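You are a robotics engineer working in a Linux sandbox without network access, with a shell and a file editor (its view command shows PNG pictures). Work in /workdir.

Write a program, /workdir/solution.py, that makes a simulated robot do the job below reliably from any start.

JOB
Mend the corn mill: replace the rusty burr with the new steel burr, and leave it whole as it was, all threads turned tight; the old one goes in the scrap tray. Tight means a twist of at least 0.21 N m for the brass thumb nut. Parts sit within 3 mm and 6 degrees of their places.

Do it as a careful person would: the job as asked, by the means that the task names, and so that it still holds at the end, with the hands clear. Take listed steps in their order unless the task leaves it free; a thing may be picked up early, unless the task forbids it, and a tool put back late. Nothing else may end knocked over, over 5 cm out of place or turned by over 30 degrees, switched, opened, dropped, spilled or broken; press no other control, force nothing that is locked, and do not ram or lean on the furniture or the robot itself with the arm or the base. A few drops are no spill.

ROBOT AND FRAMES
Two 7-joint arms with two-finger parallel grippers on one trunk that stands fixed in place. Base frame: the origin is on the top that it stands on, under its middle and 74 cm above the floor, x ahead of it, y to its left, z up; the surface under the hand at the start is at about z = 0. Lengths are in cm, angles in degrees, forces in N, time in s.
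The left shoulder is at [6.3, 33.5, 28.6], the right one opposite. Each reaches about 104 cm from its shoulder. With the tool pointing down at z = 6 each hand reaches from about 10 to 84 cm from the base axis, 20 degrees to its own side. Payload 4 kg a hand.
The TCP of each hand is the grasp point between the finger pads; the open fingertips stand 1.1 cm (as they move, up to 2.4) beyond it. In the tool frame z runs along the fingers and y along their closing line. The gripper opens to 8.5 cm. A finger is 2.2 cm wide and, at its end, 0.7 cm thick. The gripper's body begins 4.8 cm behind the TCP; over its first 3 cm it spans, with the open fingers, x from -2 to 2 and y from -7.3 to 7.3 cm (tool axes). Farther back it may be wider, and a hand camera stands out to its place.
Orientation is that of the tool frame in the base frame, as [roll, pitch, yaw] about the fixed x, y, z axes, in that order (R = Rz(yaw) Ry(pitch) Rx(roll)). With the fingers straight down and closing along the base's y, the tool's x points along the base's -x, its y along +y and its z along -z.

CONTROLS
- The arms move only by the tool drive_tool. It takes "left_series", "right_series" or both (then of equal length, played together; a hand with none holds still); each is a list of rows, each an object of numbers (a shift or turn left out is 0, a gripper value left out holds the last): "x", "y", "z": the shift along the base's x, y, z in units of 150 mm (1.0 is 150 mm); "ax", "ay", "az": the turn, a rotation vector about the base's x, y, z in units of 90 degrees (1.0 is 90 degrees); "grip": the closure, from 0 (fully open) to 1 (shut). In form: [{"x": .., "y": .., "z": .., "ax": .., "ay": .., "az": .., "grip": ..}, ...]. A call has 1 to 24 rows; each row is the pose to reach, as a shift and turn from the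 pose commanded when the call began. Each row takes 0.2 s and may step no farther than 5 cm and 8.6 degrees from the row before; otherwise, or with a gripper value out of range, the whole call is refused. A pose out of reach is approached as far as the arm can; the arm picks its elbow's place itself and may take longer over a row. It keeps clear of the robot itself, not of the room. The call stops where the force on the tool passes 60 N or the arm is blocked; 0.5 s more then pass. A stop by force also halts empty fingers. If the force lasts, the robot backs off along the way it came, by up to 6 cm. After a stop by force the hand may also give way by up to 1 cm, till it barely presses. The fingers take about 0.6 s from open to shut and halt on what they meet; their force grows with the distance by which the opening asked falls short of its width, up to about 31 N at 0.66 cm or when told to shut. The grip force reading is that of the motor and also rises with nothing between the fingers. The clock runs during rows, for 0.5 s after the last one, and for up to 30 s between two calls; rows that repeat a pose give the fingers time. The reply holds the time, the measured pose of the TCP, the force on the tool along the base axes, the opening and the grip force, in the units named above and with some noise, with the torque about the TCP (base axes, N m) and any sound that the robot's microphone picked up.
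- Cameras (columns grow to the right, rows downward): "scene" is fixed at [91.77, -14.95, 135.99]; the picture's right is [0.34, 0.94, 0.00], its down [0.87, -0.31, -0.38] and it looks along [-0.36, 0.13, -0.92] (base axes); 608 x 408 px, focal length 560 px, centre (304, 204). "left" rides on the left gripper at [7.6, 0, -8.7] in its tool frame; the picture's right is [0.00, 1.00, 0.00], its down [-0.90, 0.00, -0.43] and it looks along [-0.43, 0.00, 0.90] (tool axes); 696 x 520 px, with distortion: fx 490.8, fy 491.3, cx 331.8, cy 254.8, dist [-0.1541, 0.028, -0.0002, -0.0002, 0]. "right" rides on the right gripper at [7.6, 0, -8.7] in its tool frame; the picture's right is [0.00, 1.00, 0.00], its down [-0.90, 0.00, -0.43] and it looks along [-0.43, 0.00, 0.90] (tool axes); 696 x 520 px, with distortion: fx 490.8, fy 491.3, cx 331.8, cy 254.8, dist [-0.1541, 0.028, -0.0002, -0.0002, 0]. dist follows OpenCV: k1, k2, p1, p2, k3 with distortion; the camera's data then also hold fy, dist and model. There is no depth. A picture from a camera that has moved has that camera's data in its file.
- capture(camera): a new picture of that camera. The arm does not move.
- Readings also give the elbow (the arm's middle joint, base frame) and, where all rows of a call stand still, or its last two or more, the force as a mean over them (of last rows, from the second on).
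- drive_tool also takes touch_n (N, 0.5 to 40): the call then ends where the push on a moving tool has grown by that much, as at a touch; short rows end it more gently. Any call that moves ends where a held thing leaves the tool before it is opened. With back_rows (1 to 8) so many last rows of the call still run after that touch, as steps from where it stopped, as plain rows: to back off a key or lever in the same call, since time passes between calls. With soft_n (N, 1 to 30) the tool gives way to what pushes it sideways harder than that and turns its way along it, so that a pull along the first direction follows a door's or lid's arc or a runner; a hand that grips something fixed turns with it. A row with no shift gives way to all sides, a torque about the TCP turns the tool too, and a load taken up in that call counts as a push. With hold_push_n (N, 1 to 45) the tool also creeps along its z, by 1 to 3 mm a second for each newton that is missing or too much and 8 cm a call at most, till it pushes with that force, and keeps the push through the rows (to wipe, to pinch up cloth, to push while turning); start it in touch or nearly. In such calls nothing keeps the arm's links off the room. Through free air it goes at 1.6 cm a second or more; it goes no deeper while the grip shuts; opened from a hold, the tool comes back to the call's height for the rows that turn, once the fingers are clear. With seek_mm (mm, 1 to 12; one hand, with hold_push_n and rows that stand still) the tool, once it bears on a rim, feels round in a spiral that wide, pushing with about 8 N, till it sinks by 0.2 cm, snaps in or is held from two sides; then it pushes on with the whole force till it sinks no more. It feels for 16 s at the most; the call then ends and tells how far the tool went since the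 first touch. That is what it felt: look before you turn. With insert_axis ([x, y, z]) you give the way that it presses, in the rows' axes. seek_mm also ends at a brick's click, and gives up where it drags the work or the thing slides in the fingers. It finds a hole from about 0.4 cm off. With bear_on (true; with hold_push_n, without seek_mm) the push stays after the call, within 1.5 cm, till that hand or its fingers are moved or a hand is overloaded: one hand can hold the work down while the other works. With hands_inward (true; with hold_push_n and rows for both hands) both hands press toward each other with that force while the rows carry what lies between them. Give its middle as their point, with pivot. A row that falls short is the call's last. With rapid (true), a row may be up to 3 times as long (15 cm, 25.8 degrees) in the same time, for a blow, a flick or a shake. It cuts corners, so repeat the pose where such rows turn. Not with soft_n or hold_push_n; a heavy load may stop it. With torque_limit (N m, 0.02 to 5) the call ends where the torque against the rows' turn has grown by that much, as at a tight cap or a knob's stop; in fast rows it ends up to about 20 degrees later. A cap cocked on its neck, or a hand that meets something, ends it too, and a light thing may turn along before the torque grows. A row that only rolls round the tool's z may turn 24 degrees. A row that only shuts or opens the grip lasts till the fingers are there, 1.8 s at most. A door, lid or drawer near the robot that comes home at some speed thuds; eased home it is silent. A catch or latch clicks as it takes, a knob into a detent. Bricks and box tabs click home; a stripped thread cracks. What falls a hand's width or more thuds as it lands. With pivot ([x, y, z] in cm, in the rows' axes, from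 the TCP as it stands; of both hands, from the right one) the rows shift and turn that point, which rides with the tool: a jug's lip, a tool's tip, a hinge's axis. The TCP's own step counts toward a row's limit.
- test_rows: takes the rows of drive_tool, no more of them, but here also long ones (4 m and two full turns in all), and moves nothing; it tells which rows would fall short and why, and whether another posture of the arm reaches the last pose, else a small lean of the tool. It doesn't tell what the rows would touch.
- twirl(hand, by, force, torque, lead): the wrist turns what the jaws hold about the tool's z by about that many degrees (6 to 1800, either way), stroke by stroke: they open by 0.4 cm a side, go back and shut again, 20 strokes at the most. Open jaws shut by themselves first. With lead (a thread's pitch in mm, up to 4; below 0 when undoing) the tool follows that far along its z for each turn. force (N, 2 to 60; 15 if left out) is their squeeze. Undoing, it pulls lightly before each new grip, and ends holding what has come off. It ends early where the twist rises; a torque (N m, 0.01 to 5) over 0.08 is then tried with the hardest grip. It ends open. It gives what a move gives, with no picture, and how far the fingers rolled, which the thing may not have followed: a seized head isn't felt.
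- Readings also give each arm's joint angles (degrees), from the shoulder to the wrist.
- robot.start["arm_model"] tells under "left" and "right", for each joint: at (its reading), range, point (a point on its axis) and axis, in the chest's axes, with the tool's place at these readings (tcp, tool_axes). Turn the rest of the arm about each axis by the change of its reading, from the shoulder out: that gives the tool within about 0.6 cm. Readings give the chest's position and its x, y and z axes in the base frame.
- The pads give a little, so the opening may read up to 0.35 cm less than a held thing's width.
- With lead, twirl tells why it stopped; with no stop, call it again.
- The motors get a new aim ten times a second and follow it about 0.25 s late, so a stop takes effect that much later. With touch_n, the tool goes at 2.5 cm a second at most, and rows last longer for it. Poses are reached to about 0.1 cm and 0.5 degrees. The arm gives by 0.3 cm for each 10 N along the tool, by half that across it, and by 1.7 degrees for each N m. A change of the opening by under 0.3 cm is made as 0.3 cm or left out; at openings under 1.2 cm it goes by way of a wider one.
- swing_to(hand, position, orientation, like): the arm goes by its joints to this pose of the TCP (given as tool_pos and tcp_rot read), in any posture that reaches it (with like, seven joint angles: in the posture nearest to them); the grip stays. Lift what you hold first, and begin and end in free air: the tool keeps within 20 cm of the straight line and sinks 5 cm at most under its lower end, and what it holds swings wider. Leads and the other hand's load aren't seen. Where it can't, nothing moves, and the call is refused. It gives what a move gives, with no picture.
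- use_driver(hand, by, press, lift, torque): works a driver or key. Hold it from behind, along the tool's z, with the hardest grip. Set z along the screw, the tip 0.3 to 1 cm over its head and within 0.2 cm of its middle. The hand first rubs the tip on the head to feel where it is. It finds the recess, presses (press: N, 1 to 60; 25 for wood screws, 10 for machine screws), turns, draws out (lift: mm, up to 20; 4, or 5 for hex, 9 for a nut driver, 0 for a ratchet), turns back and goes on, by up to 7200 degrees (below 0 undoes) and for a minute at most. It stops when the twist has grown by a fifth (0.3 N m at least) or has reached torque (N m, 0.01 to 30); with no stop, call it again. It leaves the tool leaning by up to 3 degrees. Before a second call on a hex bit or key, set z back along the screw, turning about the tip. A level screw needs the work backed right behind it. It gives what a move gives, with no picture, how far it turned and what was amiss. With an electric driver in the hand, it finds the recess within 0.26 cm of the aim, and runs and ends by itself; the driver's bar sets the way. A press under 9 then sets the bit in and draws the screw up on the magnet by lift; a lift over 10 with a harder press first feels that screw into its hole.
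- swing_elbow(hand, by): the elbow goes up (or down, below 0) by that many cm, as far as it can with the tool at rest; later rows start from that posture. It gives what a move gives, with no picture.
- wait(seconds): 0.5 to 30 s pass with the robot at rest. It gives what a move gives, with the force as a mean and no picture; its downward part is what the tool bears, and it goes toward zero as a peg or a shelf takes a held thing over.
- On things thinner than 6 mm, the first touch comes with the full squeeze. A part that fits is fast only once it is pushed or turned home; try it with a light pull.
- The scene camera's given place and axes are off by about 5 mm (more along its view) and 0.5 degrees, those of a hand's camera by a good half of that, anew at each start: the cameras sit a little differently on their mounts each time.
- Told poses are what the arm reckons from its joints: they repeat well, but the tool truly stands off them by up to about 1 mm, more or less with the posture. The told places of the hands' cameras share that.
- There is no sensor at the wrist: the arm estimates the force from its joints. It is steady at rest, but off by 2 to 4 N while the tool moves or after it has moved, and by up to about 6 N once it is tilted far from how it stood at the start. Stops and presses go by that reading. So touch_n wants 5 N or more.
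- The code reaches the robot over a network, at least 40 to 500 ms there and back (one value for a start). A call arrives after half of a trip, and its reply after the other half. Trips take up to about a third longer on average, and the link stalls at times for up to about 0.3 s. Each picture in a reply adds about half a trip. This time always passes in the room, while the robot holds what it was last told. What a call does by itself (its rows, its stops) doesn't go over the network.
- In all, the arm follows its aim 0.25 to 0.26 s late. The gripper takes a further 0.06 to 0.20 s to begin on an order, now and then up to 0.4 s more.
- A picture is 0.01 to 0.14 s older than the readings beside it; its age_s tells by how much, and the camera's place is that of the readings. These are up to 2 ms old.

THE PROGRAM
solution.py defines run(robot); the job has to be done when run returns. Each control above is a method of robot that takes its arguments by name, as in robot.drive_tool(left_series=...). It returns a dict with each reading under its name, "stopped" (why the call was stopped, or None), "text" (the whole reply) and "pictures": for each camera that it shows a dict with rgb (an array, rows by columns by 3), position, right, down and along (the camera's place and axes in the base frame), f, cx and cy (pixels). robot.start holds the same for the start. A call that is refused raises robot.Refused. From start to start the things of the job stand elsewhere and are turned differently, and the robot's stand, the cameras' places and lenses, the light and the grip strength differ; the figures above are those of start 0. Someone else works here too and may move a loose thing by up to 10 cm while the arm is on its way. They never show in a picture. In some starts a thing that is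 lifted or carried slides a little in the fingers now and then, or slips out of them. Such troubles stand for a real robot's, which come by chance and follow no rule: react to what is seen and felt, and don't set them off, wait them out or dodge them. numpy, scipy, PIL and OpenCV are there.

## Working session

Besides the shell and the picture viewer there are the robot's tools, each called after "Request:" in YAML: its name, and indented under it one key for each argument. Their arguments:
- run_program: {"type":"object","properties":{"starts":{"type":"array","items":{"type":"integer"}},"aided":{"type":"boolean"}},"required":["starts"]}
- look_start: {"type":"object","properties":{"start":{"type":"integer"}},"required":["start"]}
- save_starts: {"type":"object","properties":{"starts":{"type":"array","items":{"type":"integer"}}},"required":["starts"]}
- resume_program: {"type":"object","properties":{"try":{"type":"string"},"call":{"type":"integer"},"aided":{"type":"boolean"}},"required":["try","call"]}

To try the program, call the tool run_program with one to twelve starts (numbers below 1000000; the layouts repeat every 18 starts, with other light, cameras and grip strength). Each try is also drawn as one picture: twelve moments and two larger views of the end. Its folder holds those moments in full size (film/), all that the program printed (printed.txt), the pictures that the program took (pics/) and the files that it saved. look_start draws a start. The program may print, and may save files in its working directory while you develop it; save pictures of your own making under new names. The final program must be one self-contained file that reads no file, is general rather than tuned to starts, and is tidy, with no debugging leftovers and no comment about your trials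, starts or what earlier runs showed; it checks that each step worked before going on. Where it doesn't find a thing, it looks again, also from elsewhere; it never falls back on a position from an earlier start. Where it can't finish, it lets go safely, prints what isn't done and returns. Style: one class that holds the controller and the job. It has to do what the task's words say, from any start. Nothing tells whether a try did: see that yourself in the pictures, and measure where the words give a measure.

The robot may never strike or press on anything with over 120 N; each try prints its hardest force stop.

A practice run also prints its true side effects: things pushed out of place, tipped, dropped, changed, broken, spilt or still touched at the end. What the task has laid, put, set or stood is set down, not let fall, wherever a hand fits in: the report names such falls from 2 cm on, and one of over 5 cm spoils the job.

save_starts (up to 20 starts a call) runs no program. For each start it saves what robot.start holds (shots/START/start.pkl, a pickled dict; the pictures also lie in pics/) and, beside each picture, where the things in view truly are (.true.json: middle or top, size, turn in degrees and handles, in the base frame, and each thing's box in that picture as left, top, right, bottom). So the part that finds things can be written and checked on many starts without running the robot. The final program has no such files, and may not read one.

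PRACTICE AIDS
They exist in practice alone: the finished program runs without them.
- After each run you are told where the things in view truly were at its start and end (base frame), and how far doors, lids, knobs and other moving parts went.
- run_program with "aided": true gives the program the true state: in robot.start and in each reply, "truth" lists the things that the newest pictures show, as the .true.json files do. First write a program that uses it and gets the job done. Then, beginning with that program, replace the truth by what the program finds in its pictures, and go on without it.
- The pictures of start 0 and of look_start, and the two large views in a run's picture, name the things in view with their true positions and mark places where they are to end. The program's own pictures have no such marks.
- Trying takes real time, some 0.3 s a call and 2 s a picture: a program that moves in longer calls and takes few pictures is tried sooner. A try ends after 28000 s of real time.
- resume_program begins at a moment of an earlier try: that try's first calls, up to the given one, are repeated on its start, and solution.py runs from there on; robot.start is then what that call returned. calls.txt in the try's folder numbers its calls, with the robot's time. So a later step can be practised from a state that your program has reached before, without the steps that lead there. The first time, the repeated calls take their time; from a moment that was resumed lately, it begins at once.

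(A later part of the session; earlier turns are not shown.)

```bash
cd /workdir && sed -n 1,520p src/b_job.py
```

```text
# ---------------------------------------------------------------- the hand, the parts and the room they need
# A post is [x, y, top, radius]; a ball is [x, y, z, radius].

SIDES = {'left': 1, 'right': -1}
UPPER_ARM, FOREARM, HAND_LENGTH = 42.1, 31.4, 31.0
SPINDLE_TOP, THREAD_START, LEAD = 17.4, 16.3, 0.125
SEATS = {'nut': 15.6, 'crank': 14.0, 'hopper': 6.2, 'steel burr': 6.2, 'rusty burr': 6.2}
TRAY_FLOOR, PLATE_TOP, SPOKES_TOP = 0.4, 0.7, 3.45
# The parts on which a nut can come to lie: the middle of that face, and how far it extends from the spindle.
CRADLES = {'crank': ((5, 0, 0.5), (9, 1.5)), 'steel burr': ((0, 0, 2.2), (4, 4)), 'rusty burr': ((0, 0, 2.2), (4, 4))}
TWISTS = (0.35, 0.35, 0.35, 0.31, 0.31, 0.27, 0.27)     # N m; the lower ones are for fingers that slip
CRANK_DRAG = 3.0                                        # how far the nut takes the crank round with it
ROBOT_POSTS = np.array([[6, 33, 99, 7], [6, -33, 99, 9], [-1, 0, 99, 4], [2, 0, 15, 7]], float)     # for the left arm
BURR_POSTS = [(0, 0, 2.2, 2.8)]
POSTS = {
    'nut': [(0, 0, 1.8, 1.6)],
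    'crank': [(0, 0, 1.6, 1.4), *((x, 0, 1, 1) for x in (2.5, 4.2, 6, 7.7)), (10, 0, 5.4, 1.4)],
    'hopper': [(0, 0, 5.85, 6.2), (0, 0, 7.7, 1.4)],
    'steel burr': BURR_POSTS,
    'rusty burr': BURR_POSTS,
    'tray': [(x, y, 2.5, 2.7) for x in (-4.3, -1.4, 1.4, 4.3) for y in (-3.3, 0, 3.3)],
    'mill': [(0, 0, 7, 5), (0, 0, SPINDLE_TOP, 0.8), (0, -6, 5, 2.2), (0, -8, 4.2, 2),
             *((x, y, 1.4, 0.7) for x in (-6.2, 6.2) for y in (-4.7, 4.7)),
             *((x, y, PLATE_TOP, 1.8) for x in np.linspace(-5.9, 5.9, 6) for y in np.linspace(-4.4, 4.4, 5))],
    'leaflet': [(x, y + 1.5, min(26.5, 2 * y + 4), 1.8)
                for x in np.arange(-20, 21, 2.5) for y in np.arange(0, 17, 2.5)],
}


def grip_of(width, opening, point=(0, 0, 0), height=0.0, sides=(), back=0.0, lean=0.0, spin=0.0, edgewise=None):
    """A way to hold a part: the TCP's height over a point of it and distance behind that, the azimuths at which
    the pads lie flat on it, how far it may spin in them, and its width if it may be caught edgewise."""
    return SimpleNamespace(width=width, opening=opening, point=np.array(point), height=height,
                           sides=np.array(sides, float), back=back, lean=lean, spin=spin, thinnest=edgewise or width)


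# The spindle stands far above a seated burr, so the hand takes that from aslant.
BURR_GRIP = grip_of(5.55, 6.6, height=3.05, sides=range(10, 360, 20), back=0.4, lean=33, spin=9)
GRIPS = {
    'nut': grip_of(3.0, 4.3, height=2.9, sides=range(0, 360, 15)),
    'crank': grip_of(1.6, 3.2, height=2.5, sides=[180], back=2.8, spin=5),
    'hopper': grip_of(2.45, 4.0, height=7.8, sides=[a + b for a in range(0, 360, 60) for b in (-7.5, 7.5)], spin=20),
    'steel burr': BURR_GRIP,
    'rusty burr': BURR_GRIP,
}
# A part that has fallen over, or lies in a corner, is pinched across something round.
PINCHES = {
    'nut': grip_of(3.0, 4.4, (0, 0, 1.25), edgewise=1.8),
    'crank': grip_of(2.7, 4.6, (10, 0, 3.5)),
    'crank arm': grip_of(1.6, 3.4, (3.8, 0, 0.36), edgewise=0.73),
    'hopper': grip_of(2.5, 4.2, (0, 0, 6.9)),
    'upturned hopper': grip_of(7.5, 8.5, (0, 0, 1.2)),
    'steel burr': grip_of(5.55, 6.8, (0, 0, 1.1)),
    'rusty burr': grip_of(5.55, 6.8, (0, 0, 1.1)),
}


def least_turned(name, at, before):
    """A thing's place, reached from an earlier one by the least turn that its symmetry allows."""
    period = 360 if on_its_side(at) else SHAPES[name].period
    yaw = before.yaw + (wrap(at.yaw - before.yaw, period) if period else 0.0)
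    return SimpleNamespace(**dict(vars(at), yaw=yaw, R=at.R if at.tilt else turn(yaw * UP)))


def balls_of(name, at):
    return spread_out([(x, y, radius, radius) for x, y, _, radius in POSTS[name]], at)


def posts_of(name, at):
    if at.tilt < 45:
        return spread_out(POSTS[name], at)
    return np.array([(x, y, z + radius, radius) for x, y, z, radius in balls_of(name, at)])


def bodies_of(posts, at):
    """The corners of a prism round each post."""
    return [spread_out([[x, y, z] + (radius + 0.4) * unit(a) for z in (0, min(top, 30)) for a in range(0, 360, 24)], at)
            for x, y, top, radius in posts]


def pose_of(p, azimuth, lean=0.0):
    return np.array([*p, azimuth, lean, 0.0])


def raised(pose, height, spin=0.0):
    return pose + [0, 0, height, spin, 0, 0]


def tool_axes(pose):
    return Rotation.from_euler('xyz', [180 + pose[5], -pose[4], pose[3]], degrees=True).as_matrix()


def drawn_back(pose, distance):
    return pose - np.pad(distance * tool_axes(pose)[:, 2], (0, 3))


def hand_at(pose):
    return SimpleNamespace(p=pose[:3], R=tool_axes(pose))


def grasp_of(grip, at, azimuth):
    return pose_of(at.p - grip.back * unit(azimuth) + grip.height * UP, azimuth, grip.lean)


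def grasps(grip, at):
    return [grasp_of(grip, at, azimuth) for azimuth in at.yaw + grip.sides]


def pinches(name, at):
    """The grip for a part as it lies, and the poses that take it there: across its axis, or the nut by its faces."""
    grip = PINCHES['upturned hopper' if name == 'hopper' and at.tilt > 135 else name]
    centre, poses = at.p + at.R @ grip.point, []
    step = (90 if name == 'nut' else 180) if on_its_side(at) else 20
    for side in {'crank': (90, 270), 'crank arm': (0, 180)}.get(name, range(0, 360, step)):
        for lean in (-35, -15, 0, 15, 30, 45):
            axes = tool_axes(pose_of(centre, at.yaw + side, lean))
            lowest = centre[2] + 0.8 * axes[2, 2] - 1.1 * abs(axes[2, 0])
            p = centre - (fingertip(grip.width) - 0.8) * axes[:, 2] + max(0.2 - lowest, 0) * UP
            if grip is not PINCHES['hopper'] or axes[:, 2] @ at.R[:, 2] < -0.3:
                poses.append(pose_of(p, at.yaw + side, lean))
    return grip, poses


def rocking(at, pose):
    """The change of lean that takes a pinched part to its next lie toward upright, and the pose's drawback."""
    tipped = np.degrees(np.arctan2(at.R[:, 2] @ unit(pose[3]), at.R[2, 2]))
    wanted, allowed = (np.copysign(95, -pose[4]), 8) if abs(tipped) > 135 else (tipped, 32)
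    change = np.clip(pose[4] + wanted, -45, 55) - pose[4]
    if abs(wanted - change) > allowed or abs(at.R[:, 2] @ unit(pose[3] + 90)) > 0.7:
        return 0.0, 20 + excess(-pose[4], 15)
    return change, excess(abs(wanted - change), 10) + excess(-pose[4], 15)


def in_steps(start, stops, step=4.5, spin=8.0):
    """Poses from a start through some stops, at most a step and a spin apart."""
    poses = []
    for stop in stops:
        size = max(np.linalg.norm((stop - start)[:3]) / step, np.linalg.norm((stop - start)[3:]) / spin)
        poses += list(np.linspace(start, stop, int(np.ceil(size - 0.001)) + 1)[1:])
        start = stop
    return poses or [start]


def hand_balls(opening):
    y = opening / 2
    finger = np.array([(0, y + 0.2, 1.0, 1.1), (0, y + 0.7, -0.6, 1.4), (0, y + 1.6, -2.6, 1.8),
                       (0, y / 2 + 3.4, -5.5, 2), (0, 3, -7, 2.3), (6, 2.4, -15.3, 2.7)])
    return np.vstack([finger, finger * [1, -1, 1, 1], (0, 0, -7, 2.3), (0, 0, -12, 4.2), (-4.3, 0, -10, 2.8),
                      (8.1, 0, -9.8, 2.7), (0, 0, -18, 5), (0, 0, -24, 5.5), (0, 0, -31, 6.5)])


def beside(points, posts):
    """The level distance of each point from each post."""
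    return np.hypot(points[..., None, 0] - posts[:, 0], points[..., None, 1] - posts[:, 1]) - posts[:, 3]


def clearance(balls, posts):
    aside, above = beside(balls, posts), balls[:, None, 2] - posts[:, 2]
    distance = np.where((aside > 0) & (above > 0), np.hypot(aside, above), np.maximum(aside, above))
    return (distance - balls[:, None, 3]).min()


def excess(value, scale):
    return (np.maximum(value, 0) / scale) ** 2


def strain(shoulder, pose):
    """How awkward a pose is for an arm with its elbow up: cramped, stretched, or the wrist near a limit or straight."""
    fingers = tool_axes(pose)[:, 2]
    wrist = pose[:3] - HAND_LENGTH * fingers - shoulder
    reach, out = np.linalg.norm(wrist), unit(bearing(wrist))
    cosine = (reach ** 2 + FOREARM ** 2 - UPPER_ARM ** 2) / (2 * FOREARM * reach)
    pitch = np.arcsin(wrist[2] / reach) - np.arccos(np.clip(cosine, -1, 1))
    bend = np.degrees(np.arccos(np.clip(fingers @ (out * np.cos(pitch) + UP * np.sin(pitch)), -1, 1)))
    backward = np.degrees(np.arcsin(np.clip(fingers @ (UP * np.cos(pitch) - out * np.sin(pitch)), -1, 1)))
    return (excess(33 - reach, 3) + excess(reach - 64, 4) + excess(bend - 90, 10) + excess(28 - bend, 6)
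            + excess(backward + 10, 10) + excess(abs(pose[3] - bearing(wrist)) - 110, 40))


class MillMender:
    """The controller and the job. A step that goes wrong raises RuntimeError and is tried again."""

    class Stuck(Exception):
        """A step has gone wrong too often."""

    def __init__(self, robot):
        self.robot, self.reply = robot, robot.start
        self.hand = self.shoulder = self.aim = None
        self.mount = np.zeros(6)            # the hand camera's offset from its told place
        self.first_sight = None             # the view in which the mill was found, and its place in that view
        self.at, self.mislaid = {}, set()   # where things stand, and which have to be looked for first
        self.tumbled = set()                # the mislaid parts that may have fallen over
        self.vain_searches = []             # a thing's name for each search that did not find it
        self.spots = {}                     # where parts are laid aside
        self.held = self.grip = None        # the held part's name, and the grip
        self.hold = None                    # its place in the tool frame; that frame is upright when it is set down
        self.lie = None                     # the place in the tool frame at which a pinched part really is
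        self.table = None                   # a map of the distance to the end of the bare top
        self.stroke = None                  # the azimuths between which the hand can turn over the spindle
        self.fishings = 0                   # how often the fingers have gone after the nut in the hopper
        self.run_down = 0.0                 # how far the nut has been turned on

    # ------------------------------------------------------------ moving

    def call(self, control, **arguments):
        reply = getattr(self.robot, control)(**arguments)
        if 't' in reply:
            self.reply = reply
        return reply

    def read(self, name):
        return self.reply[f'{self.hand}_{name}']

    def measured(self):
        roll, pitch, yaw = self.read('tcp_rot')
        return np.array([*self.read('tool_pos'), self.aim[3] + wrap(yaw - self.aim[3]), -pitch, wrap(roll - 180)])

    def astray(self):
        off = self.measured() - self.aim
        return np.linalg.norm(off[:3]) > 0.7 or np.linalg.norm(off[3:]) > 5

    def outward(self, p):
        return bearing(p[:3] - self.shoulder)

    def series(self, poses, opening=None):
        """The rows that lead from the aim through some poses."""
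        rows, last = [], np.zeros(3)
        grip = {} if opening is None else {'grip': float(np.clip(1 - opening / 8.53, 0, 1))}
        for pose in poses:
            spin = Rotation.from_matrix(tool_axes(pose) @ tool_axes(self.aim).T).as_rotvec(degrees=True)
            long_way = spin * (1 - 360 / max(np.linalg.norm(spin), 1e-9))
            last = spin if np.linalg.norm(spin - last) < np.linalg.norm(long_way - last) else long_way
            values = np.r_[(pose - self.aim)[:3] / 15, last / 90].round(7).tolist()
            rows.append(dict(zip(('x', 'y', 'z', 'ax', 'ay', 'az'), values), **grip))
        return {f'{self.hand}_series': rows}

    def move(self, *stops, step=4.5, spin=8.0, opening=None, may_halt=False, **feel):
        """Move through some stops. Returns False at a halt that was allowed or felt for; any other is a trouble."""
        poses = in_steps(self.aim, stops, step, spin)
        while poses:
            count, turns = min(24, len(poses)), abs(np.array(poses) - self.aim)[:, 3:]
            while count > 1 and turns[count - 1, 0] > 110 and turns[count - 1, 1:].any():
                count -= 1
            stopped = self.call('drive_tool', **self.series(poses[:count], opening), **feel)['stopped']
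            self.aim, poses = poses[count - 1], poses[count:]
            if not stopped and self.astray():
                self.call('wait', seconds=1)        # a stretched arm swings for a moment
            halted = stopped or self.astray()
            if halted:
                self.aim = self.measured()
            self.check_hold()
            if halted and not (feel or may_halt):
                raise RuntimeError(stopped or 'the arm fell short')
            if halted:
                return False
        return True

    def jaws(self, opening):
        self.call('drive_tool', **self.series([self.aim], opening))
        return self.read('gripper_width')

    def reachable(self, stops):
        poses = in_steps(self.aim, stops, 200, 60)
        return (len(poses) <= 24
                and f'{self.hand} hand would fall short' not in self.call('test_rows', **self.series(poses)))

    def use(self, hand):
        """Work with one hand, lifted clear; the other waits high up at its own side."""
        shifts = {}
        for name, side in SIDES.items():
            p = np.array(self.reply[f'{name}_tool_pos'])
            shifts[name] = max(46 - p[2], 0) * UP if name == hand else [36, 46 * side, 52] - p
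        count = int(max(map(np.linalg.norm, shifts.values())) / 4.8) + 1
        self.call('drive_tool', **{f'{name}_series': [dict(zip('xyz', (shift * (k + 1) / count / 15).tolist()))
                                                      for k in range(count)] for name, shift in shifts.items()})
        self.hand, self.shoulder = hand, np.array([6.3, 33.5 * SIDES[hand], 28.6])
        self.take_bearings()

    def take_bearings(self):
        """Aim where the hand is, with its azimuth counted from the arm's outward direction."""
        self.aim = pose_of(self.shoulder, self.outward(np.array(self.read('tool_pos'))))
        self.aim = self.measured()

    def swing_over(self, p):
        """Swing into a plain posture, with the camera looking straight down on a place."""
        azimuth = float(self.outward(p))
        self.call('swing_to', hand=self.hand, position=[float(p[0]), float(p[1]), 46.0],
                  orientation=[180, -25, azimuth], like=[-SIDES[self.hand] * azimuth, 15, 0, 80, 0, 70, 0])
        self.take_bearings()
        self.check_hold()

    def regroup(self):
        """Rise clear of everything and swing over the middle of the work."""
        mill = self.at['mill']
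        if self.aim[2] < 40:
            nearer = np.array([*(0.75 * self.aim[:2] + 0.25 * mill.p[:2]), 41, *self.aim[3:]])
            drawn_in = pose_of([*(0.8 * self.aim[:2] + 0.2 * self.shoulder[:2]), 41], self.outward(self.aim))
            ways = [self.route([stop], self.read('gripper_width')) for stop in (nearer, drawn_in)]
            if not self.move(*next(filter(self.reachable, ways), ways[0]), may_halt=True):
                self.move(raised(self.aim, 41 - self.aim[2]), may_halt=self.aim[2] > 21)
        self.swing_over(mill.p + 8 * unit(mill.yaw))

    # ------------------------------------------------------------ planning

    def posts(self, site=None):
        """What stands in the way, leaving out the things at the site that is being worked on."""
        things = [posts_of(name, at) for name, at in self.at.items()
                  if site is None or np.linalg.norm((at.p - site)[:2]) > (3.5 if name == 'hopper' else 1.5)]
        return np.vstack([ROBOT_POSTS * [1, SIDES[self.hand], 1, 1], *things])

    def route(self, stops, opening):
        """A way through some stops that arches over whatever stands in between."""
        body, posts = hand_balls(opening), self.posts()
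        posts = posts[posts[:, 2] < 40]
        if self.held:
            body = np.vstack([body, balls_of(self.held, self.hold)])
        way, corners = [self.aim], [0]
        for stop in stops:
            way += in_steps(way[-1], [stop], 1.5)
            corners.append(len(way) - 1)
        way = np.array(way)
        for pose in way:
            balls = spread_out(body, hand_at(pose))
            room = balls[:, 3:] + 1.3
            pose[2] += np.where(beside(balls, posts) < room, posts[:, 2] + room - balls[:, 2:3], 0).max(initial=0)
        peaks = [0]
        while peaks[-1] < len(way) - 1:
            rises = way[peaks[-1] + 1:, 2] - way[peaks[-1], 2]
            slopes = rises / np.arange(1, len(rises) + 1)
            peaks.append(peaks[-1] + 1 + np.flatnonzero(slopes > slopes.max() - 1e-6)[-1])
        way[:, 2] = np.interp(np.arange(len(way)), peaks, way[peaks, 2])
        way = [self.aim, *way[sorted({*peaks, *corners})], stops[-1]]
        return [a for a, b in zip(way[1:-1], way) if min(abs(a - b).max(), abs(a - way[-1]).max()) > 0.05] + way[-1:]

    def way_over(self, pose, height, opening):
        """The easiest way to a height over a pose from which the arm can go down to it, or None."""
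        end = raised(pose, height)
        halfway = (self.aim + end) / 2 * [1, 1, 1, 1, 0, 0]
        over_mill = pose_of(self.at['mill'].p + 30 * UP, halfway[3])
        ways = [self.route(stops, opening) for stops in ([end], [halfway, end], [over_mill, end])]
        ways.sort(key=lambda way: sum(1 + min(strain(self.shoulder, a), 20) for a in in_steps(self.aim, way)))
        if self.held:
            # Going straight up and down leaves only the clear top under a part.
            top = max(stop[2] for stop in ways[0])
            ways.insert(0, [*(raised(stop, top - stop[2]) for stop in (self.aim, *ways[0])), end])
        return next((way for way in ways if self.reachable(way + [pose])), None)

    def ranked(self, poses, opening, posts, bother=None):
        """Costs and poses, the easiest and roomiest first, wound either way round, less those that don't fit."""
        body, rated = hand_balls(opening), []
        for pose in poses:
            room, out = clearance(spread_out(body, hand_at(pose)), posts), self.outward(pose)
            for azimuth in out + wrap(pose[3] - out) + np.array([0, -360, 360]):
                wound = raised(pose, 0, azimuth - pose[3])
                if room > -0.7 and abs(azimuth - out) < 200 and abs(azimuth - self.aim[3]) < 350:
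                    cost = sum(strain(self.shoulder, raised(wound, z)) for z in (0, 8)) + excess(2 - room, 0.6)
                    rated.append((cost + (bother(wound) if bother else 0), wound))
        return sorted(rated, key=lambda entry: entry[0] + abs(entry[1][3] - self.aim[3]) / 150)

    def travel(self, poses, height=0.0, site=None, opening=None, bother=None):
        """Go to a height over the handiest of some poses, and return that pose."""
        width = opening or self.read('gripper_width')
        joints = self.read('joint angles')
        if abs(joints[4]) > 105 or joints[1] < -30:
            self.regroup()
        elif self.read('elbow')[2] < 42:
            self.call('swing_elbow', hand=self.hand, by=8)
        for first_try in (True, False):
            for _, pose in self.ranked(poses, width, self.posts(site), bother)[:10]:
                way = self.way_over(pose, height, width)
                if way:
                    self.move(*way, opening=opening)
                    return pose
            if first_try:
                self.regroup()
        raise RuntimeError('the arm finds no way there')

    def map_table(self, views):
        """Map the top round the mill, a cell to a cm: how far it is to where no wood was seen, and to the brink."""
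        cells = np.stack(np.meshgrid(np.arange(-45, 46), np.arange(-45, 46), [0]), axis=-1)[:, :, 0] + self.at['mill'].p
        labels = np.array([labels_at(view, project(view, cells)) for view in views])
        wood = np.any((labels & WOOD) | (labels == BRASS), axis=0) | (self.table.room > 0 if self.table else False)
        wood = cv2.medianBlur(wood.astype(np.uint8), 3)
        wood = cv2.morphologyEx(wood, cv2.MORPH_CLOSE, np.ones((4, 4), np.uint8), borderValue=0)
        pieces = cv2.connectedComponents(wood)[1]       # the smaller ones may be floorboards
        largest = np.argwhere(pieces == np.bincount(pieces.ravel(), wood.ravel()).argmax())
        known = np.vstack([largest[:, ::-1], self.posts()[:, :2] - cells[0, 0, :2]])
        top = cv2.fillConvexPoly(np.zeros_like(wood), cv2.convexHull(known.astype(np.int32)), 1)
        room, inland = (cv2.distanceTransform(area, cv2.DIST_L2, 5) for area in (wood, top))
        self.table = SimpleNamespace(cells=cells, room=room, inland=inland)

    def shun(self, name, p):
        """Strike a place that has proved bad for a part off the map."""
        self.table.room[np.linalg.norm(self.table.cells - p, axis=2) < 5 + POSTS[name][0][3]] = 0

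    def free_places(self, name, posts):
        """Places on the bare top where a part has room, with what speaks against them."""
        mill, cells = self.at['mill'], self.table.cells
        room = np.minimum(self.table.room, beside(cells, posts).min(axis=2)).astype(np.float32)
        places = cells[::2, ::2].reshape(-1, 3)
        reach = np.linalg.norm((places - self.shoulder)[:, :2], axis=1)
        from_other_arm = np.linalg.norm((places - self.shoulder * [1, -1, 1])[:, :2], axis=1)
        effort = (np.linalg.norm(places - mill.p, axis=1) / 10 + excess(33 - reach, 3) + excess(reach - 64, 3)
                  + excess(21 - from_other_arm, 2))
        # Should a part slip, it must not roll off the top; the nut rolls best.
        effort += excess((28 if name == 'nut' else 18) - self.table.inland[::2, ::2].ravel(), 5)
        if 'steel burr' in self.at and name != 'steel burr':
            effort += excess(9 + POSTS[name][0][3] - np.linalg.norm(places - self.at['steel burr'].p, axis=1), 4)
        for spin in range(-150, 181, 30) if name == 'crank' else [0]:
            feet = spread_out(POSTS[name], placing((0, 0, 0), mill.yaw + spin))
            free = (read_at(room, (places[:, None] + feet[:, :3] - cells[0, 0])[..., :2]) - feet[:, 3]).min(axis=1)
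            costs = effort + excess(4.5 - free, 1.6) + abs(spin) / 150
            for k in np.argsort(costs)[:60]:
                if free[k] > 1.2:
                    yield costs[k], placing(places[k], mill.yaw + spin)

    def spot_for(self, name):
        """A place near the mill with room to set a part down, held as it is, and to take it up again."""
        if name in self.spots:
            return self.spots[name]
        grip, options = GRIPS[name], []
        to_come = [(other, self.seat_of(other)) for other in ('crank', 'hopper') if name == 'nut']
        posts = np.vstack([self.posts()] + [posts_of(other, at) for other, at in [*self.spots.items(), *to_come]])
        for cost, at in self.free_places(name, posts):
            puts = takes = self.ranked(grasps(grip, at)[::1 if name == 'crank' else 2], grip.opening + 1, posts)
            if self.held == name:
                yaws = [at.yaw] if name == 'crank' else range(0, 360, 30)
                puts = self.ranked([self.holding(at.p, yaw) for yaw in yaws], self.grip.opening + 1, posts)
            if takes and puts:
                options.append((cost + takes[0][0] + (self.held == name) * puts[0][0], at, puts[0][1]))
        options.sort(key=lambda option: option[0])
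        while options:
            _, at, pose = options[0]
            if self.way_over(pose, 7, grip.opening):
                self.spots[name] = at
                return at
            options = [other for other in options if np.linalg.norm((other[2] - pose) * [1, 1, 0, 0.1, 0, 0]) > 4]
        raise RuntimeError(f'there is no room for the {name}')

    # ------------------------------------------------------------ looking

    def look(self):
        view = remounted(view_of(self.call('capture', camera=self.hand)['pictures'][self.hand]), self.mount)
        hide_fingers(view, hand_at(self.measured()), self.read('gripper_width'))
        return view

    def look_at_scene(self):
        return view_of(self.call('capture', camera='scene')['pictures']['scene'])

    def look_down_on(self, p, side=0.0, distance=29.0):
        """Look at a place from above and to one side, or else from wherever the arm can get to."""
        for spins in ((0, -30, 30), range(60, 301, 30)):
            poses = [drawn_back(pose_of(p, self.outward(p) + side + spin, lean), distance)
                     for spin in spins for lean in (5, 20, 35)]
            if self.works(self.travel, poses, opening=None if self.held else 8.5):
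                break
        return self.look()

    def seat_of(self, name):
        return placing(self.at['mill'].p + SEATS[name] * UP, self.at['mill'].yaw)

    def on_spindle(self, at):
        return at.p[2] > 5 and at.R[2, 2] > 0.8 and np.linalg.norm((at.p - self.at['mill'].p)[:2]) < 1

    def in_hopper(self, at):
        """Whether the nut, at a place, lies in the hopper."""
        return self.within('hopper', at.p, (5, 5)) and 2 < at.p[2] - self.at['hopper'].p[2] < 7

    def within(self, name, p, half_size):
        return name in self.at and np.all(abs((p - self.at[name].p) @ self.at[name].R)[:2] < half_size)

    def floor_under(self, p):
        return TRAY_FLOOR if self.within('tray', p, (5, 4)) else PLATE_TOP if self.within('mill', p, (7.5, 6)) else 0.0

    def spindle_fit(self, name, view, guess, reach):
        """How a part best fits a view along the spindle, within reach of a guess."""
        droop = 14 if name == 'crank' else 5
        fit = search([view], SHAPES[name], guess, [0.2, 0.2, reach, 1, droop, 25 * reach], guess.yaw)
        fit.p, fit.tilt = self.at['mill'].p + (SEATS[name] if fit.p[2] < SEATS[name] + 0.25 else fit.p[2]) * UP, 0.0
        return fit

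    def top_fit(self, name, view, guess, reach):
        """How a thing best fits a view over the top, within reach of a guess and lying as that does."""
        thing = lie_of(name, guess)
        fit = search([view], thing, guess, [reach, reach, 0, 0, 0, 180])
        floor = self.floor_under(fit.p) if name in GRIPS else 0.0
        if not guess.tilt and floor != guess.p[2] < 1:
            fit = search([view], thing, placing([*fit.p[:2], floor], fit.yaw), [1, 1, 0, 0, 0, 180])
        return fit

    def fallen_fit(self, name, view, p, reach, height):
        """How a part that may lie anyhow best fits a view: on a thing of some height, or else on the top."""
        if height:
            return best_lie(without_glare(view), name, p, reach, lambda _: height)
        others = set(self.at) - self.mislaid - {name, 'mill'} - ({'tray'} if name == 'rusty burr' else set())
        bodies = [body for other in others for body in bodies_of(POSTS[other], self.at[other])]
        bodies += bodies_of(ROBOT_POSTS * [1, SIDES[self.hand], 1, 0.75], placing((0, 0, 0)))
        return best_lie(top_only(view, bodies), name, p, reach, self.floor_under)

    def note(self, name, fit):
        """Note where a thing is, if it fits well enough."""
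        if plausible(fit):
            self.at[name] = place_of(fit.p, fit.R) if fit.tilt > 6 else placing(fit.p, fit.yaw)
            self.mislaid.discard(name)
            self.tumbled.discard(name)
        return plausible(fit)

    def sight(self, name, view, guess, reach):
        return self.note(name, self.top_fit(name, view, guess, reach))

    def glimpse(self, name, view, p, reach, height=0.0):
        """Look for a thing round a place in a wide view. How a fallen part lies takes a second look from near by."""
        if name not in self.tumbled:
            return self.sight(name, view, placing(p * [1, 1, 0]), reach)
        fit = self.fallen_fit(name, view, p, reach, height)
        if plausible(fit) or fit.colours > 0.7:
            middle = fit.p + fit.R @ PINCHES[name].point / 2
            near = self.fallen_fit(name, self.look_down_on(middle, distance=18), fit.p, min(reach, 10), height)
```

```bash
cd /workdir && sed -n 520,1090p src/b_job.py
```

```text
            near = self.fallen_fit(name, self.look_down_on(middle, distance=18), fit.p, min(reach, 10), height)
            return self.note(name, near) or fit.edges > 0.6 and self.note(name, fit)
        return False

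    def spy_on_parts(self, name, view, last):
        """Look for a part along the spindle, and for a fallen nut on the parts that can catch it."""
        length = SPINDLE_TOP - SEATS[name] + 1
        guess = placing(self.at['mill'].p + (SPINDLE_TOP + 0.5 - length / 2) * UP, last.yaw)
        fit = self.spindle_fit(name, view, guess, length / 2)
        if np.linalg.norm((last.p - guess.p)[:2]) < 4 and self.note(name, fit):
            return True
        if name != 'nut' or name not in self.tumbled or fit.colours > 0.3:
            return False
        for other, (middle, extent) in CRADLES.items():
            if other in self.at and self.on_spindle(self.at[other]):
                p = spread_out([middle], self.at[other])[0]
                if self.glimpse(name, view, p, 3.3, p[2]) and self.within(other, self.at[name].p, extent):
                    return True
                self.mislay(name)
        return 'hopper' in self.at and self.note(name, nut_in([view], self.at['hopper']))

    def where(self, name):
        """Where a thing is. A mislaid one is looked for where it was last, from several sides, and then all round."""
        if name in self.at and name not in self.mislaid:
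            return self.at[name]
        mill = self.at['mill']
        last = self.at.pop(name, None) or placing(mill.p + 15 * unit(mill.yaw))
        outlooks = [(last.p, side) for side in (0, 90, -90)]
        outlooks += [(mill.p + 22 * unit(mill.yaw + a), 0) for a in (0, 60, 180, 120)]
        try:
            for p, side in outlooks if self.vain_searches.count(name) < 2 else ():
                view = self.look_down_on(p * [1, 1, 0.5], side)
                if (name in SEATS and self.spy_on_parts(name, view, last) or self.glimpse(name, view, p, 25)
                        or side and self.glimpse(name, self.look_at_scene(), mill.p, 50)):
                    self.at[name] = least_turned(name, self.at[name], last)
                    return self.at[name]
            self.vain_searches.append(name)
            raise self.doubt(name, f'the {name} is nowhere to be seen')
        finally:
            self.at.setdefault(name, last)

    def mislay(self, name):
        """From now on a thing has to be looked for, and may lie anyhow."""
        self.mislaid.add(name)
        self.tumbled |= {name} & set(FALLEN)

    def doubt(self, name, trouble):
        """A trouble that leaves a thing mislaid."""
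        self.mislay(name)
        return RuntimeError(trouble)

    def confirm(self, name, leeway, roughly=False):
        """Look again at a thing. It is a trouble if it has moved by more than the leeway, or isn't seen;
        roughly lets the latter pass, for a thing that may be hidden from here and is felt for next."""
        before, view = self.at[name], self.look()
        if self.on_spindle(before):
            fit = self.spindle_fit(name, view, before, 0.8)
        else:
            unmoved = search([view], lie_of(name, before), before, [1.5, 1.5, 0, 0, 0, 30])
            unmoved.edges += 0.12 if before.tilt else 0.0
            fit = self.top_fit(name, view, before, 11)
            fit = unmoved if plausible(unmoved) and merit(unmoved) > merit(fit) - 0.15 else fit
            if roughly and not plausible(fit):
                return before
        if not self.note(name, fit):
            raise self.doubt(name, f'the {name} is not where it was')
        at = self.at[name] = least_turned(name, self.at[name], before)
        if np.linalg.norm(at.p - before.p) > leeway or abs(at.yaw - before.yaw) > 15 * leeway:
            raise RuntimeError(f'the {name} has moved')
        return at

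    # ------------------------------------------------------------ handling

    def held_at(self):
        hand = hand_at(self.measured())
        R = hand.R @ self.hold.R
        return SimpleNamespace(p=hand.p + hand.R @ self.hold.p, R=R, yaw=bearing(R[:, 0]))

    def held_yaw(self, pose):
        return bearing((tool_axes(pose) @ self.hold.R)[:, 0])

    def in_hand(self, at):
        hand = hand_at(self.measured())
        return SimpleNamespace(p=(at.p - hand.p) @ hand.R, R=hand.R.T @ at.R)

    def holding(self, p, yaw):
        """The pose that holds the part upright at a place."""
        R = turn(yaw * UP) @ self.hold.R.T
        roll, pitch, azimuth = Rotation.from_matrix(R).as_euler('xyz', degrees=True)
        return np.array([*(p - R @ self.hold.p), self.aim[3] + wrap(azimuth - self.aim[3]), -pitch, wrap(roll - 180)])

    def check_hold(self):
        name, stopped = self.held, self.reply['stopped'] or ''
        if name and ('left the tool' in stopped or self.read('gripper_width') < self.grip.thinnest - 0.6):
            self.lose_hold()
            raise RuntimeError(f'the {name} has slipped out of the fingers')

    def lose_hold(self):
        """The held part is loose somewhere below."""
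        name, at = self.held, self.held_at()
        self.at[name], self.held = placing(at.p, at.yaw), None
        self.mislay(name)

    def gauge(self):
        """Measure how the held part sits in the fingers; tells whether it was seen there."""
        views, thing, guess, spin = [self.look()], SHAPES[self.held], self.held_at(), self.grip.spin
        for slide, tilt in ((0.8, 10), (1.6, 25)):
            fit = search(views, thing, guess, [slide, 0.3, slide, 1, tilt, spin], self.aim[3])
            if abs(fit.x[4]) < 2.5:
                level = fit.x[:6] * [1, 1, 1, 0, 0, 1]
                fit = refine(views, thing, guess, [0.4, 0.15, 0.4, 0, 0, spin / 2], self.aim[3], level)
            if plausible(fit):
                self.hold = self.in_hand(fit)
                return True
        return False

    def reach_for(self, name, grip, poses, bother=None):
        """Bring the open fingers round a part, with a look from higher up and another at the last moment."""
        at = self.at[name]
        grasp = self.travel(poses, 7, at.p, grip.opening + 1, bother)
        for height, leeway in ((2.5, 1.5), (0.0, 1.0)):
            before, at = at, self.confirm(name, leeway, roughly=grip is not GRIPS[name])
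            offset = turn((at.yaw - before.yaw) * UP) @ (grasp[:3] - before.p - before.R @ grip.point)
            grasp = pose_of(at.p + at.R @ grip.point + offset, grasp[3] + at.yaw - before.yaw, grasp[4])
            if height:
                self.move(raised(grasp, height), opening=grip.opening)
        self.move(raised(grasp, 2))
        halted = not self.move(grasp, step=1.0, touch_n=10)
        if halted and self.aim[2] > grasp[2] + (0.3 if grip is GRIPS[name] else 0.8):
            raise self.doubt(name, f'the fingers met something at the {name}')
        self.grip = grip

    def reach_into_hopper(self):
        """Bring the fingers round the nut in the hopper, astride the hub and as deep as they go."""
        self.fishings += 1
        views = [self.look_down_on(self.where('hopper').p + 4 * UP, side) for side in (-45, 45)]
        hopper = self.confirm('hopper', 1)
        if not self.note('nut', nut_in(views, hopper)):
            raise self.doubt('nut', 'the nut is not in the hopper')
        self.grip, out = PINCHES['nut'], (self.at['nut'].p - hopper.p)[:2]
        radius = np.clip(np.linalg.norm(out) - 0.7, 1.5, 2.3)
        p = hopper.p + radius * unit(bearing(out)) + (SPOKES_TOP + fingertip(3)) * UP
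        grasp = self.travel([pose_of(p, bearing(out) + side) for side in (0, 180)], 7, p, 4.1)
        self.confirm('hopper', 1)
        self.move(raised(grasp, 2.5))
        for opening in (4.1, 3.4):
            self.jaws(opening)
            self.move(grasp, step=0.4, touch_n=7)

    def pinch(self, name):
        if not self.grip.thinnest - 0.3 <= self.jaws(0) <= self.grip.width + 0.3:
            raise self.doubt(name, f'the fingers did not close on the {name}')

    def lift(self):
        at = self.held_at()
        self.move(raised(self.aim, max(SPINDLE_TOP + 1.5 - at.p[2], 0) if self.on_spindle(at) else 3), step=1.5)

    def reach_cost(self, at, grip, poses):
        """The cost of the handiest of some poses at a part that the arm can get to."""
        options = self.ranked(poses, grip.opening + 1, self.posts(at.p))[:10]
        return next((cost for cost, pose in options if self.way_over(pose, 7, grip.opening + 1)), np.inf)

    def awkward(self, name):
        """Whether a part is held askew, has fallen over or onto another, or is better got out of a corner first."""
        if self.held:
            return self.grip is not GRIPS[name]
        at, grip = self.where(name), GRIPS[name]
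        if self.on_spindle(at):
            return False
        if at.tilt or at.p[2] > 1:
            return True
        cost = 0.0 if self.at_its_spot(name) else self.reach_cost(at, grip, grasps(grip, at))
        return cost > 8 and self.reach_cost(at, *pinches(name, at)) < cost - 3

    def at_its_spot(self, name):
        return name in self.spots and np.linalg.norm(self.at[name].p - self.spots[name].p) < 1.5

    def pinch_as_it_lies(self, name):
        """Pick a part up so that the hand can rock it toward upright about the closing line."""
        lie = self.at[name]
        fishing = name == 'nut' and self.in_hopper(lie)
        if fishing:
            self.reach_into_hopper()
        else:
            by_arm = name == 'crank' and self.reach_cost(lie, *pinches(name, lie)) == np.inf
            grip, poses = pinches('crank arm' if by_arm else name, lie)
            self.reach_for(name, grip, poses, bother=lambda pose: rocking(lie, pose)[1])
        self.pinch(name)
        at = self.at.pop(name)
        rocked = self.aim + [0, 0, 0, 0, rocking(at, self.aim)[0], 0]
        frame = tool_axes(self.aim) @ tool_axes(rocked).T @ turn(at.yaw * UP)
        corners = np.vstack(bodies_of(POSTS[name][:1], at))
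        middle = corners.mean(axis=0)
        self.hold = self.in_hand(place_of(middle + ((corners - middle) @ frame[:, 2]).min() * frame[:, 2], frame))
        self.held, self.lie = name, self.in_hand(at)
        self.spots.pop(name, None)
        self.lift()
        if fishing and not self.works(self.confirm, 'hopper', 0.7):
            self.put_down_loosely()
            raise self.doubt('hopper', 'the hopper comes along with the nut')

    def rocking_left(self, pose):
        """The cost of the next quarter turn, if the pinched part needs one after it is set down from a pose."""
        hand = hand_at(pose)
        at = place_of(hand.p + hand.R @ self.lie.p, hand.R @ self.lie.R)
        if at.tilt < 45:
            return 0.0
        grip, poses = pinches(self.held, at)
        options = self.ranked(poses, grip.opening + 1, self.posts(), lambda pinch: rocking(at, pinch)[1])
        return min([25.0] + [cost for cost, _ in options])

    def put_down_loosely(self):
        """Let a pinched part down till it is borne, and leave it to settle as it will."""
        self.move(raised(self.aim, -7), step=0.6, touch_n=7)
        self.lose_hold()
        self.jaws(self.grip.opening)
        self.move(drawn_back(self.aim, 4), raised(drawn_back(self.aim, 4), 4), step=2.0)

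    def nut_is_shut_in(self):
        """Whether the nut has fallen to where the hopper has to be moved for it."""
        hopper, nut = self.where('hopper'), self.where('nut')
        if self.in_hopper(nut):
            return self.on_spindle(hopper) or self.fishings > 1
        under_mill = self.on_spindle(hopper) and nut.p[2] < 5 and np.linalg.norm(nut.p - self.at['mill'].p) < 15
        return under_mill and self.reach_cost(nut, *pinches('nut', nut)) == np.inf

    def free_nut(self):
        """Get at a nut that is shut in: the crank and the hopper go to new places on the top."""
        self.make_room()
        for name in ('crank', 'hopper'):
            self.attempt(self.lay_aside, name)
        self.fishings = 0
        hopper = self.at['hopper']
        if not self.note('nut', nut_in([self.look_down_on(hopper.p + 4 * UP)], hopper)):
            self.mislay('nut')

    def set_right(self, name):
        """See to it that a part stands upright with room round it; it is rocked by a quarter turn at a time."""
        if name == 'nut' and not self.held and self.nut_is_shut_in():
            self.free_nut()
        for tries in range(5):
            if not self.awkward(name):
                return
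            if tries > 1:
                self.shun(name, self.at[name].p)
            if not self.held:
                self.pinch_as_it_lies(name)
            self.carry_aside(name, bother=self.rocking_left)
            self.put_down_loosely()
        raise RuntimeError(f'the {name} will not stand')

    def take(self, name):
        self.set_right(name)
        if self.held:
            return
        self.reach_for(name, GRIPS[name], grasps(GRIPS[name], self.at[name]))
        self.pinch(name)
        self.held, self.hold = name, self.in_hand(self.at[name])
        self.hold.p[1] = 0.0
        if not self.gauge():
            self.lose_hold()
            raise RuntimeError(f'the {name} does not sit right in the fingers')
        del self.at[name]
        self.lift()

    def carry(self, p, yaws, height, bother=None):
        """Bring the held part to a height over a place, turned as suits the arm best; returns its yaw."""
        return self.held_yaw(self.travel([self.holding(p, yaw) for yaw in yaws], height, p, bother=bother))

    def carry_aside(self, name, bother=None):
        spot = self.spot_for(name)
        return self.carry(spot.p, [spot.yaw] if name == 'crank' else range(0, 360, 15), 3.5, bother)

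    def lower(self, floor):
        """Let the held part down till it is borne; tells whether that was at the height expected."""
        for _ in range(3):
            before = self.held_at().p[2]
            borne = not self.move(raised(self.aim, floor - 0.4 - before), step=0.6, touch_n=7)
            self.gauge()
            if self.held_at().p[2] < floor + (0.45 if borne else 0.15):
                return True
            if self.held_at().p[2] > before - 0.2:
                break
        return False

    def let_go(self, p):
        """Open on a part that stands at a place, draw back and see that it has stayed."""
        name, self.held = self.held, None
        self.at[name] = placing(p, self.held_at().yaw)
        self.jaws(self.grip.opening)
        self.move(raised(self.aim, 7))
        return self.confirm(name, 1.5)

    def set_down(self, p, yaw):
        self.gauge()
        self.move(self.holding(p + 3 * UP, yaw))
        if not self.lower(p[2]):
            return False
        self.let_go(p)
        return True

    def ease_on(self, seat, yaw):
        """Slide the held part down the spindle, feeling for the bore and then for the flats where it sticks."""
        if self.lower(seat):
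            return True
        self.call('drive_tool', **self.series([self.aim] * 3), hold_push_n=10, seek_mm=2.5, insert_axis=[0, 0, -1])
        self.aim = self.measured()
        if self.lower(seat):
            return True
        for spin in (7, -7, 14, -14, 21, -21) if self.held in ('steel burr', 'crank') else ():
            p = self.held_at().p + 0.3 * UP
            self.move(raised(self.aim, 0.3), self.holding(p, yaw + spin))
            if self.lower(seat):
                return True
        return False

    # ------------------------------------------------------------ the job

    def outlooks(self):
        """Views of the top, each with the place and the reach to search: the scene camera's first, then the hands'."""
        ahead = placing((45, 0, 0))
        yield view_of(self.robot.start['pictures']['scene']), ahead, 55
        for hand in SIDES:
            self.use(hand)
        yield self.look_at_scene(), ahead, 55
        for hand, side in SIDES.items():
            self.use(hand)
            for azimuth in (-20, 25, 65):
                p = self.shoulder * [1, 1, 0] + 48 * unit(-side * azimuth)
                self.swing_over(p)
                yield self.look(), placing(p), 35

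    def find_mill(self):
        """Find the mill and the leaflet, and choose the arm that reaches the one without passing over the other."""
        for further_look, (view, guess, reach) in enumerate(self.outlooks()):
            if self.sight('mill', view, guess, reach):
                self.first_sight = view, self.at['mill'].p
            if 'mill' in self.at and (self.sight('leaflet', view, self.at['mill'], 45) or further_look):
                break
        else:
            raise RuntimeError('the mill is nowhere to be seen')
        mill = self.at['mill']

        def hindrance(hand):
            arm = np.linspace([6.3, 33.5 * SIDES[hand], 0], mill.p, 20)
            blocked = 'leaflet' in self.at and beside(arm, spread_out(POSTS['leaflet'], self.at['leaflet'])).min() < 3
            return abs(np.linalg.norm(arm[0] - mill.p) - 50) + 20 * blocked

        self.use(min(SIDES, key=hindrance))

    def measure_mill(self):
        """Measure the mill from several sides, which also tells how the hand's camera really sits, and take stock."""
        self.mount, rough = np.zeros(6), self.at['mill']
        self.regroup()
        views = [self.look()]
        if not self.sight('mill', views[0], rough, 5):
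            raise RuntimeError('the hand does not see the mill')
        mill = self.at['mill']
        over = pose_of(mill.p + 27 * UP, self.outward(mill.p))
        self.move(over)
        low = raised(over, SEATS['nut'] + GRIPS['nut'].height - 27)
        spans = [way * next((a for a in (150, 125, 100, 75) if self.reachable([low, raised(low, 0, way * a)])), 50)
                 for way in (-1, 1)]
        self.stroke = over[3] + np.array(spans)
        for height, spin in ((0, spans[1] * 2 / 3), (0, 0), (-3, spans[0] / 2), (-3, spans[0])):
            self.move(raised(over, height, spin))
            views.append(self.look())
        fit = survey(views, SHAPES['mill'], mill)
        if not plausible(fit):
            raise RuntimeError('the views of the mill do not agree')
        self.mount, self.at['mill'] = fit.x[6:], placing(fit.p * [1, 1, 0], fit.yaw)
        mill, views = self.at['mill'], [remounted(view, self.mount) for view in views]
        first_view, first_place = self.first_sight
        first_view = remounted(first_view, np.pad((mill.p - first_place) @ first_view.R, (0, 3)))
        for name in ('nut', 'crank', 'hopper', 'rusty burr'):
            self.at[name] = self.seat_of(name)
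        for name in ('tray', 'steel burr', 'leaflet'):
            if not self.sight(name, views[0], mill, 45):
                self.sight(name, first_view, mill, 45)
        self.map_table(views)

    def make_room(self):
        """Choose where the parts are laid aside, with more looks at the top if too little of it is known."""
        mill = self.at['mill']
        for name in ('tray', 'steel burr'):
            self.where(name)
        for side in (180, 60, 0, 120):
            for names in (('nut', 'hopper', 'crank'), ('hopper', 'crank', 'nut')):
                self.spots = {}
                if all(self.works(self.spot_for, name) for name in names):
                    return
            self.map_table([self.look_down_on(mill.p + 20 * unit(mill.yaw + side))])
        raise RuntimeError('the top is too full')

    def reach_for_nut(self, azimuth):
        grip = GRIPS['nut']
        self.reach_for('nut', grip, [grasp_of(grip, self.where('nut'), azimuth)])

    def turn_nut(self, start, end, **feel):
        """One stroke of the wrist that follows the thread; the fingers first go back to its start."""
        level = pose_of([*self.at['mill'].p[:2], self.aim[2]], self.aim[3])
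        if abs(self.aim[3] - start) > 5:
            self.jaws(3.9)
        if np.any(level != self.aim):
            self.move(level)
        if abs(self.aim[3] - start) > 5:
            self.move(raised(level, 0, start - level[3]), spin=23.5)
        self.pinch('nut')
        return self.move(raised(self.aim, LEAD * (end - start) / 360, end - start), spin=20, **feel)

    def undo_nut(self):
        """Turn the nut up its thread till a light pull lifts it off."""
        if self.held or not self.on_spindle(self.where('nut')):
            return
        grip = GRIPS['nut']
        self.reach_for_nut(self.stroke[0])
        while self.aim[2] - grip.height < THREAD_START + 0.7:
            self.turn_nut(*self.stroke)
            level = self.aim
            if level[2] - grip.height > THREAD_START + 0.08:
                if self.move(raised(level, 0.7), step=0.25, touch_n=7):
                    self.held, self.hold = 'nut', self.in_hand(placing(self.aim[:3] - grip.height * UP))
                    del self.at['nut']
                    return
                self.move(level)
        raise RuntimeError('the nut does not come off')

    def lay_aside(self, name):
        self.set_right(name)
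        if not self.held and self.at_its_spot(name):
            return
        self.take(name)
        spot = self.spot_for(name)
        if not self.set_down(spot.p, self.carry_aside(name)):
            self.shun(name, spot.p)
            raise RuntimeError(f'something lies where the {name} was to go')

    def scrap(self):
        """Lay the rusty burr in the middle of the tray."""
        name = 'rusty burr'
        self.where('tray')
        if not self.held and self.floor_under(self.where(name).p) == TRAY_FLOOR:
            return
        self.take(name)
        yaw = self.carry(self.at['tray'].p + TRAY_FLOOR * UP, range(0, 360, 10), 8)
        self.move(self.holding(self.confirm('tray', 2).p + 3.9 * UP, yaw), step=1.0)
        if not self.set_down(self.confirm('tray', 2).p + TRAY_FLOOR * UP, yaw):
            raise RuntimeError('the burr did not reach the floor of the tray')
        if self.floor_under(self.at[name].p) != TRAY_FLOOR:
            raise RuntimeError('the burr is not in the tray')

    def seated(self, name, seat):
        at = self.where(name)
        askew = abs(wrap(at.yaw - self.at['mill'].yaw)) if name == 'crank' else 0
        return self.on_spindle(at) and at.p[2] < seat + 0.35 and askew < 5

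    def install(self, name):
        """Put a part on the spindle, turned as it was; the nut comes to rest on the start of its thread."""
        mill, period = self.at['mill'], SHAPES[name].period
        seat = THREAD_START if name == 'nut' else SEATS[name]
        if not self.held and self.seated(name, seat):
            return
        if self.held and abs(self.holding(mill.p, 0)[4]) < self.grip.lean / 2:
            self.lay_aside(name)
        self.take(name)
        yaw = self.carry(mill.p + seat * UP, mill.yaw + np.arange(0, 360, period or 15), SPINDLE_TOP + 1.5 - seat,
                         bother=lambda pose: (name == 'hopper') * abs(wrap(self.held_yaw(pose) - mill.yaw)) / 12)
        for height in (0.9, 0.5):
            self.gauge()
            self.move(self.holding(mill.p + (SPINDLE_TOP + height) * UP, yaw), step=1.0)
        if not self.ease_on(seat, yaw):
            raise RuntimeError(f'the {name} does not go down the spindle')
        if name == 'crank':
            self.move(self.holding(self.held_at().p, mill.yaw + CRANK_DRAG))
        self.let_go(mill.p + seat * UP)
        self.spots.pop(name, None)
        if not self.seated(name, seat):
            raise RuntimeError(f'the {name} does not sit on its seat')

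    def run_nut_down(self):
        """Turn the nut on in long strokes, stopping well short of its seat."""
        span = self.stroke[1] - self.stroke[0]
        self.set_right('nut')
        for name in ('hopper', 'crank') if not self.held else ():       # in case they came off to free the nut
            self.attempt(self.install, name)
        self.install('nut')
        self.reach_for_nut(self.stroke[1])
        while self.run_down + span < 360 * (THREAD_START - SEATS['nut'] - 0.05) / LEAD:
            self.run_down += span
            if not self.turn_nut(*self.stroke[::-1], torque_limit=0.45):
                break
        self.at['nut'] = placing(self.aim[:3] - GRIPS['nut'].height * UP)
        self.jaws(GRIPS['nut'].opening)
        self.move(raised(self.aim, 7))

    def tighten_nut(self):
        """Twirl the nut till it bears the twist twice over."""
        self.reach_for_nut(self.stroke @ [0.3, 0.7])
        tight = 0
        for twist in TWISTS:
            reply = self.call('twirl', hand=self.hand, by=540, force=20, torque=twist, lead=10 * LEAD)
            self.take_bearings()
            tight = tight + 1 if 'torque asked' in (reply['stopped'] or '') else 0
            if tight == 2:
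                break
        self.move(raised(self.aim, 7))
        if tight < 2 or self.confirm('nut', 1).p[2] > SEATS['nut']:
            raise RuntimeError('the nut is not tight on its seat')

    def inspect(self):
        """See that the old burr is still in the tray and the mill whole, and end with the hand high up."""
        self.mislaid.add('tray')
        self.where('tray')
        self.confirm('rusty burr', 11)
        self.scrap()
        mill = self.at['mill']
        if not plausible(refine([self.look_down_on(mill.p + 4 * UP)], SHAPES['mill'], mill, [0.2, 0.2, 0.1, 0, 0, 2])):
            raise RuntimeError('the mill does not look whole')

    def recover(self):
        """Get the hand, with the part that it holds, clear of the work."""
        if self.held:
            self.spots.pop(self.held, None)
            self.lift()
        elif self.hand and self.aim[2] < 26:
            if self.read('grasp_force') > 5:
                self.jaws(self.read('gripper_width') + 1)
            self.move(raised(self.aim, 7))

    def give_up(self):
        """Set down what is held, and draw back."""
        for _ in range(4):
            if self.held:
                self.works(self.lay_aside, self.held)
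                self.works(self.recover)

    def works(self, step, *arguments, **options):
        try:
            step(*arguments, **options)
        except (RuntimeError, self.robot.Refused) as trouble:
            print(f'Trouble: {trouble}')
            return False
        return True

    def attempt(self, *step):
        for _ in range(8):
            if self.works(*step):
                return
            self.works(self.recover)
        raise self.Stuck

    def run(self):
        steps = [('find the mill', self.find_mill), ('measure the mill', self.measure_mill),
                 ('find room for the parts', self.make_room), ('undo the nut', self.undo_nut),
                 *((f'take the {name} off', self.lay_aside, name) for name in ('nut', 'crank', 'hopper')),
                 ('put the rusty burr in the tray', self.scrap),
                 *((f'fit the {name}', self.install, name) for name in ('steel burr', 'hopper', 'crank')),
                 ('screw the nut on', self.run_nut_down), ('tighten the nut', self.tighten_nut),
                 ('check the work', self.inspect)]
        for index, (_, *step) in enumerate(steps):
            try:
                self.attempt(*step)
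            except self.Stuck:
                self.give_up()
                print('Not done: ' + ', '.join(title for title, *_ in steps[index:]) + '.')
                return
        print('The mill is mended.')


def run(robot):
    MillMender(robot).run()
```

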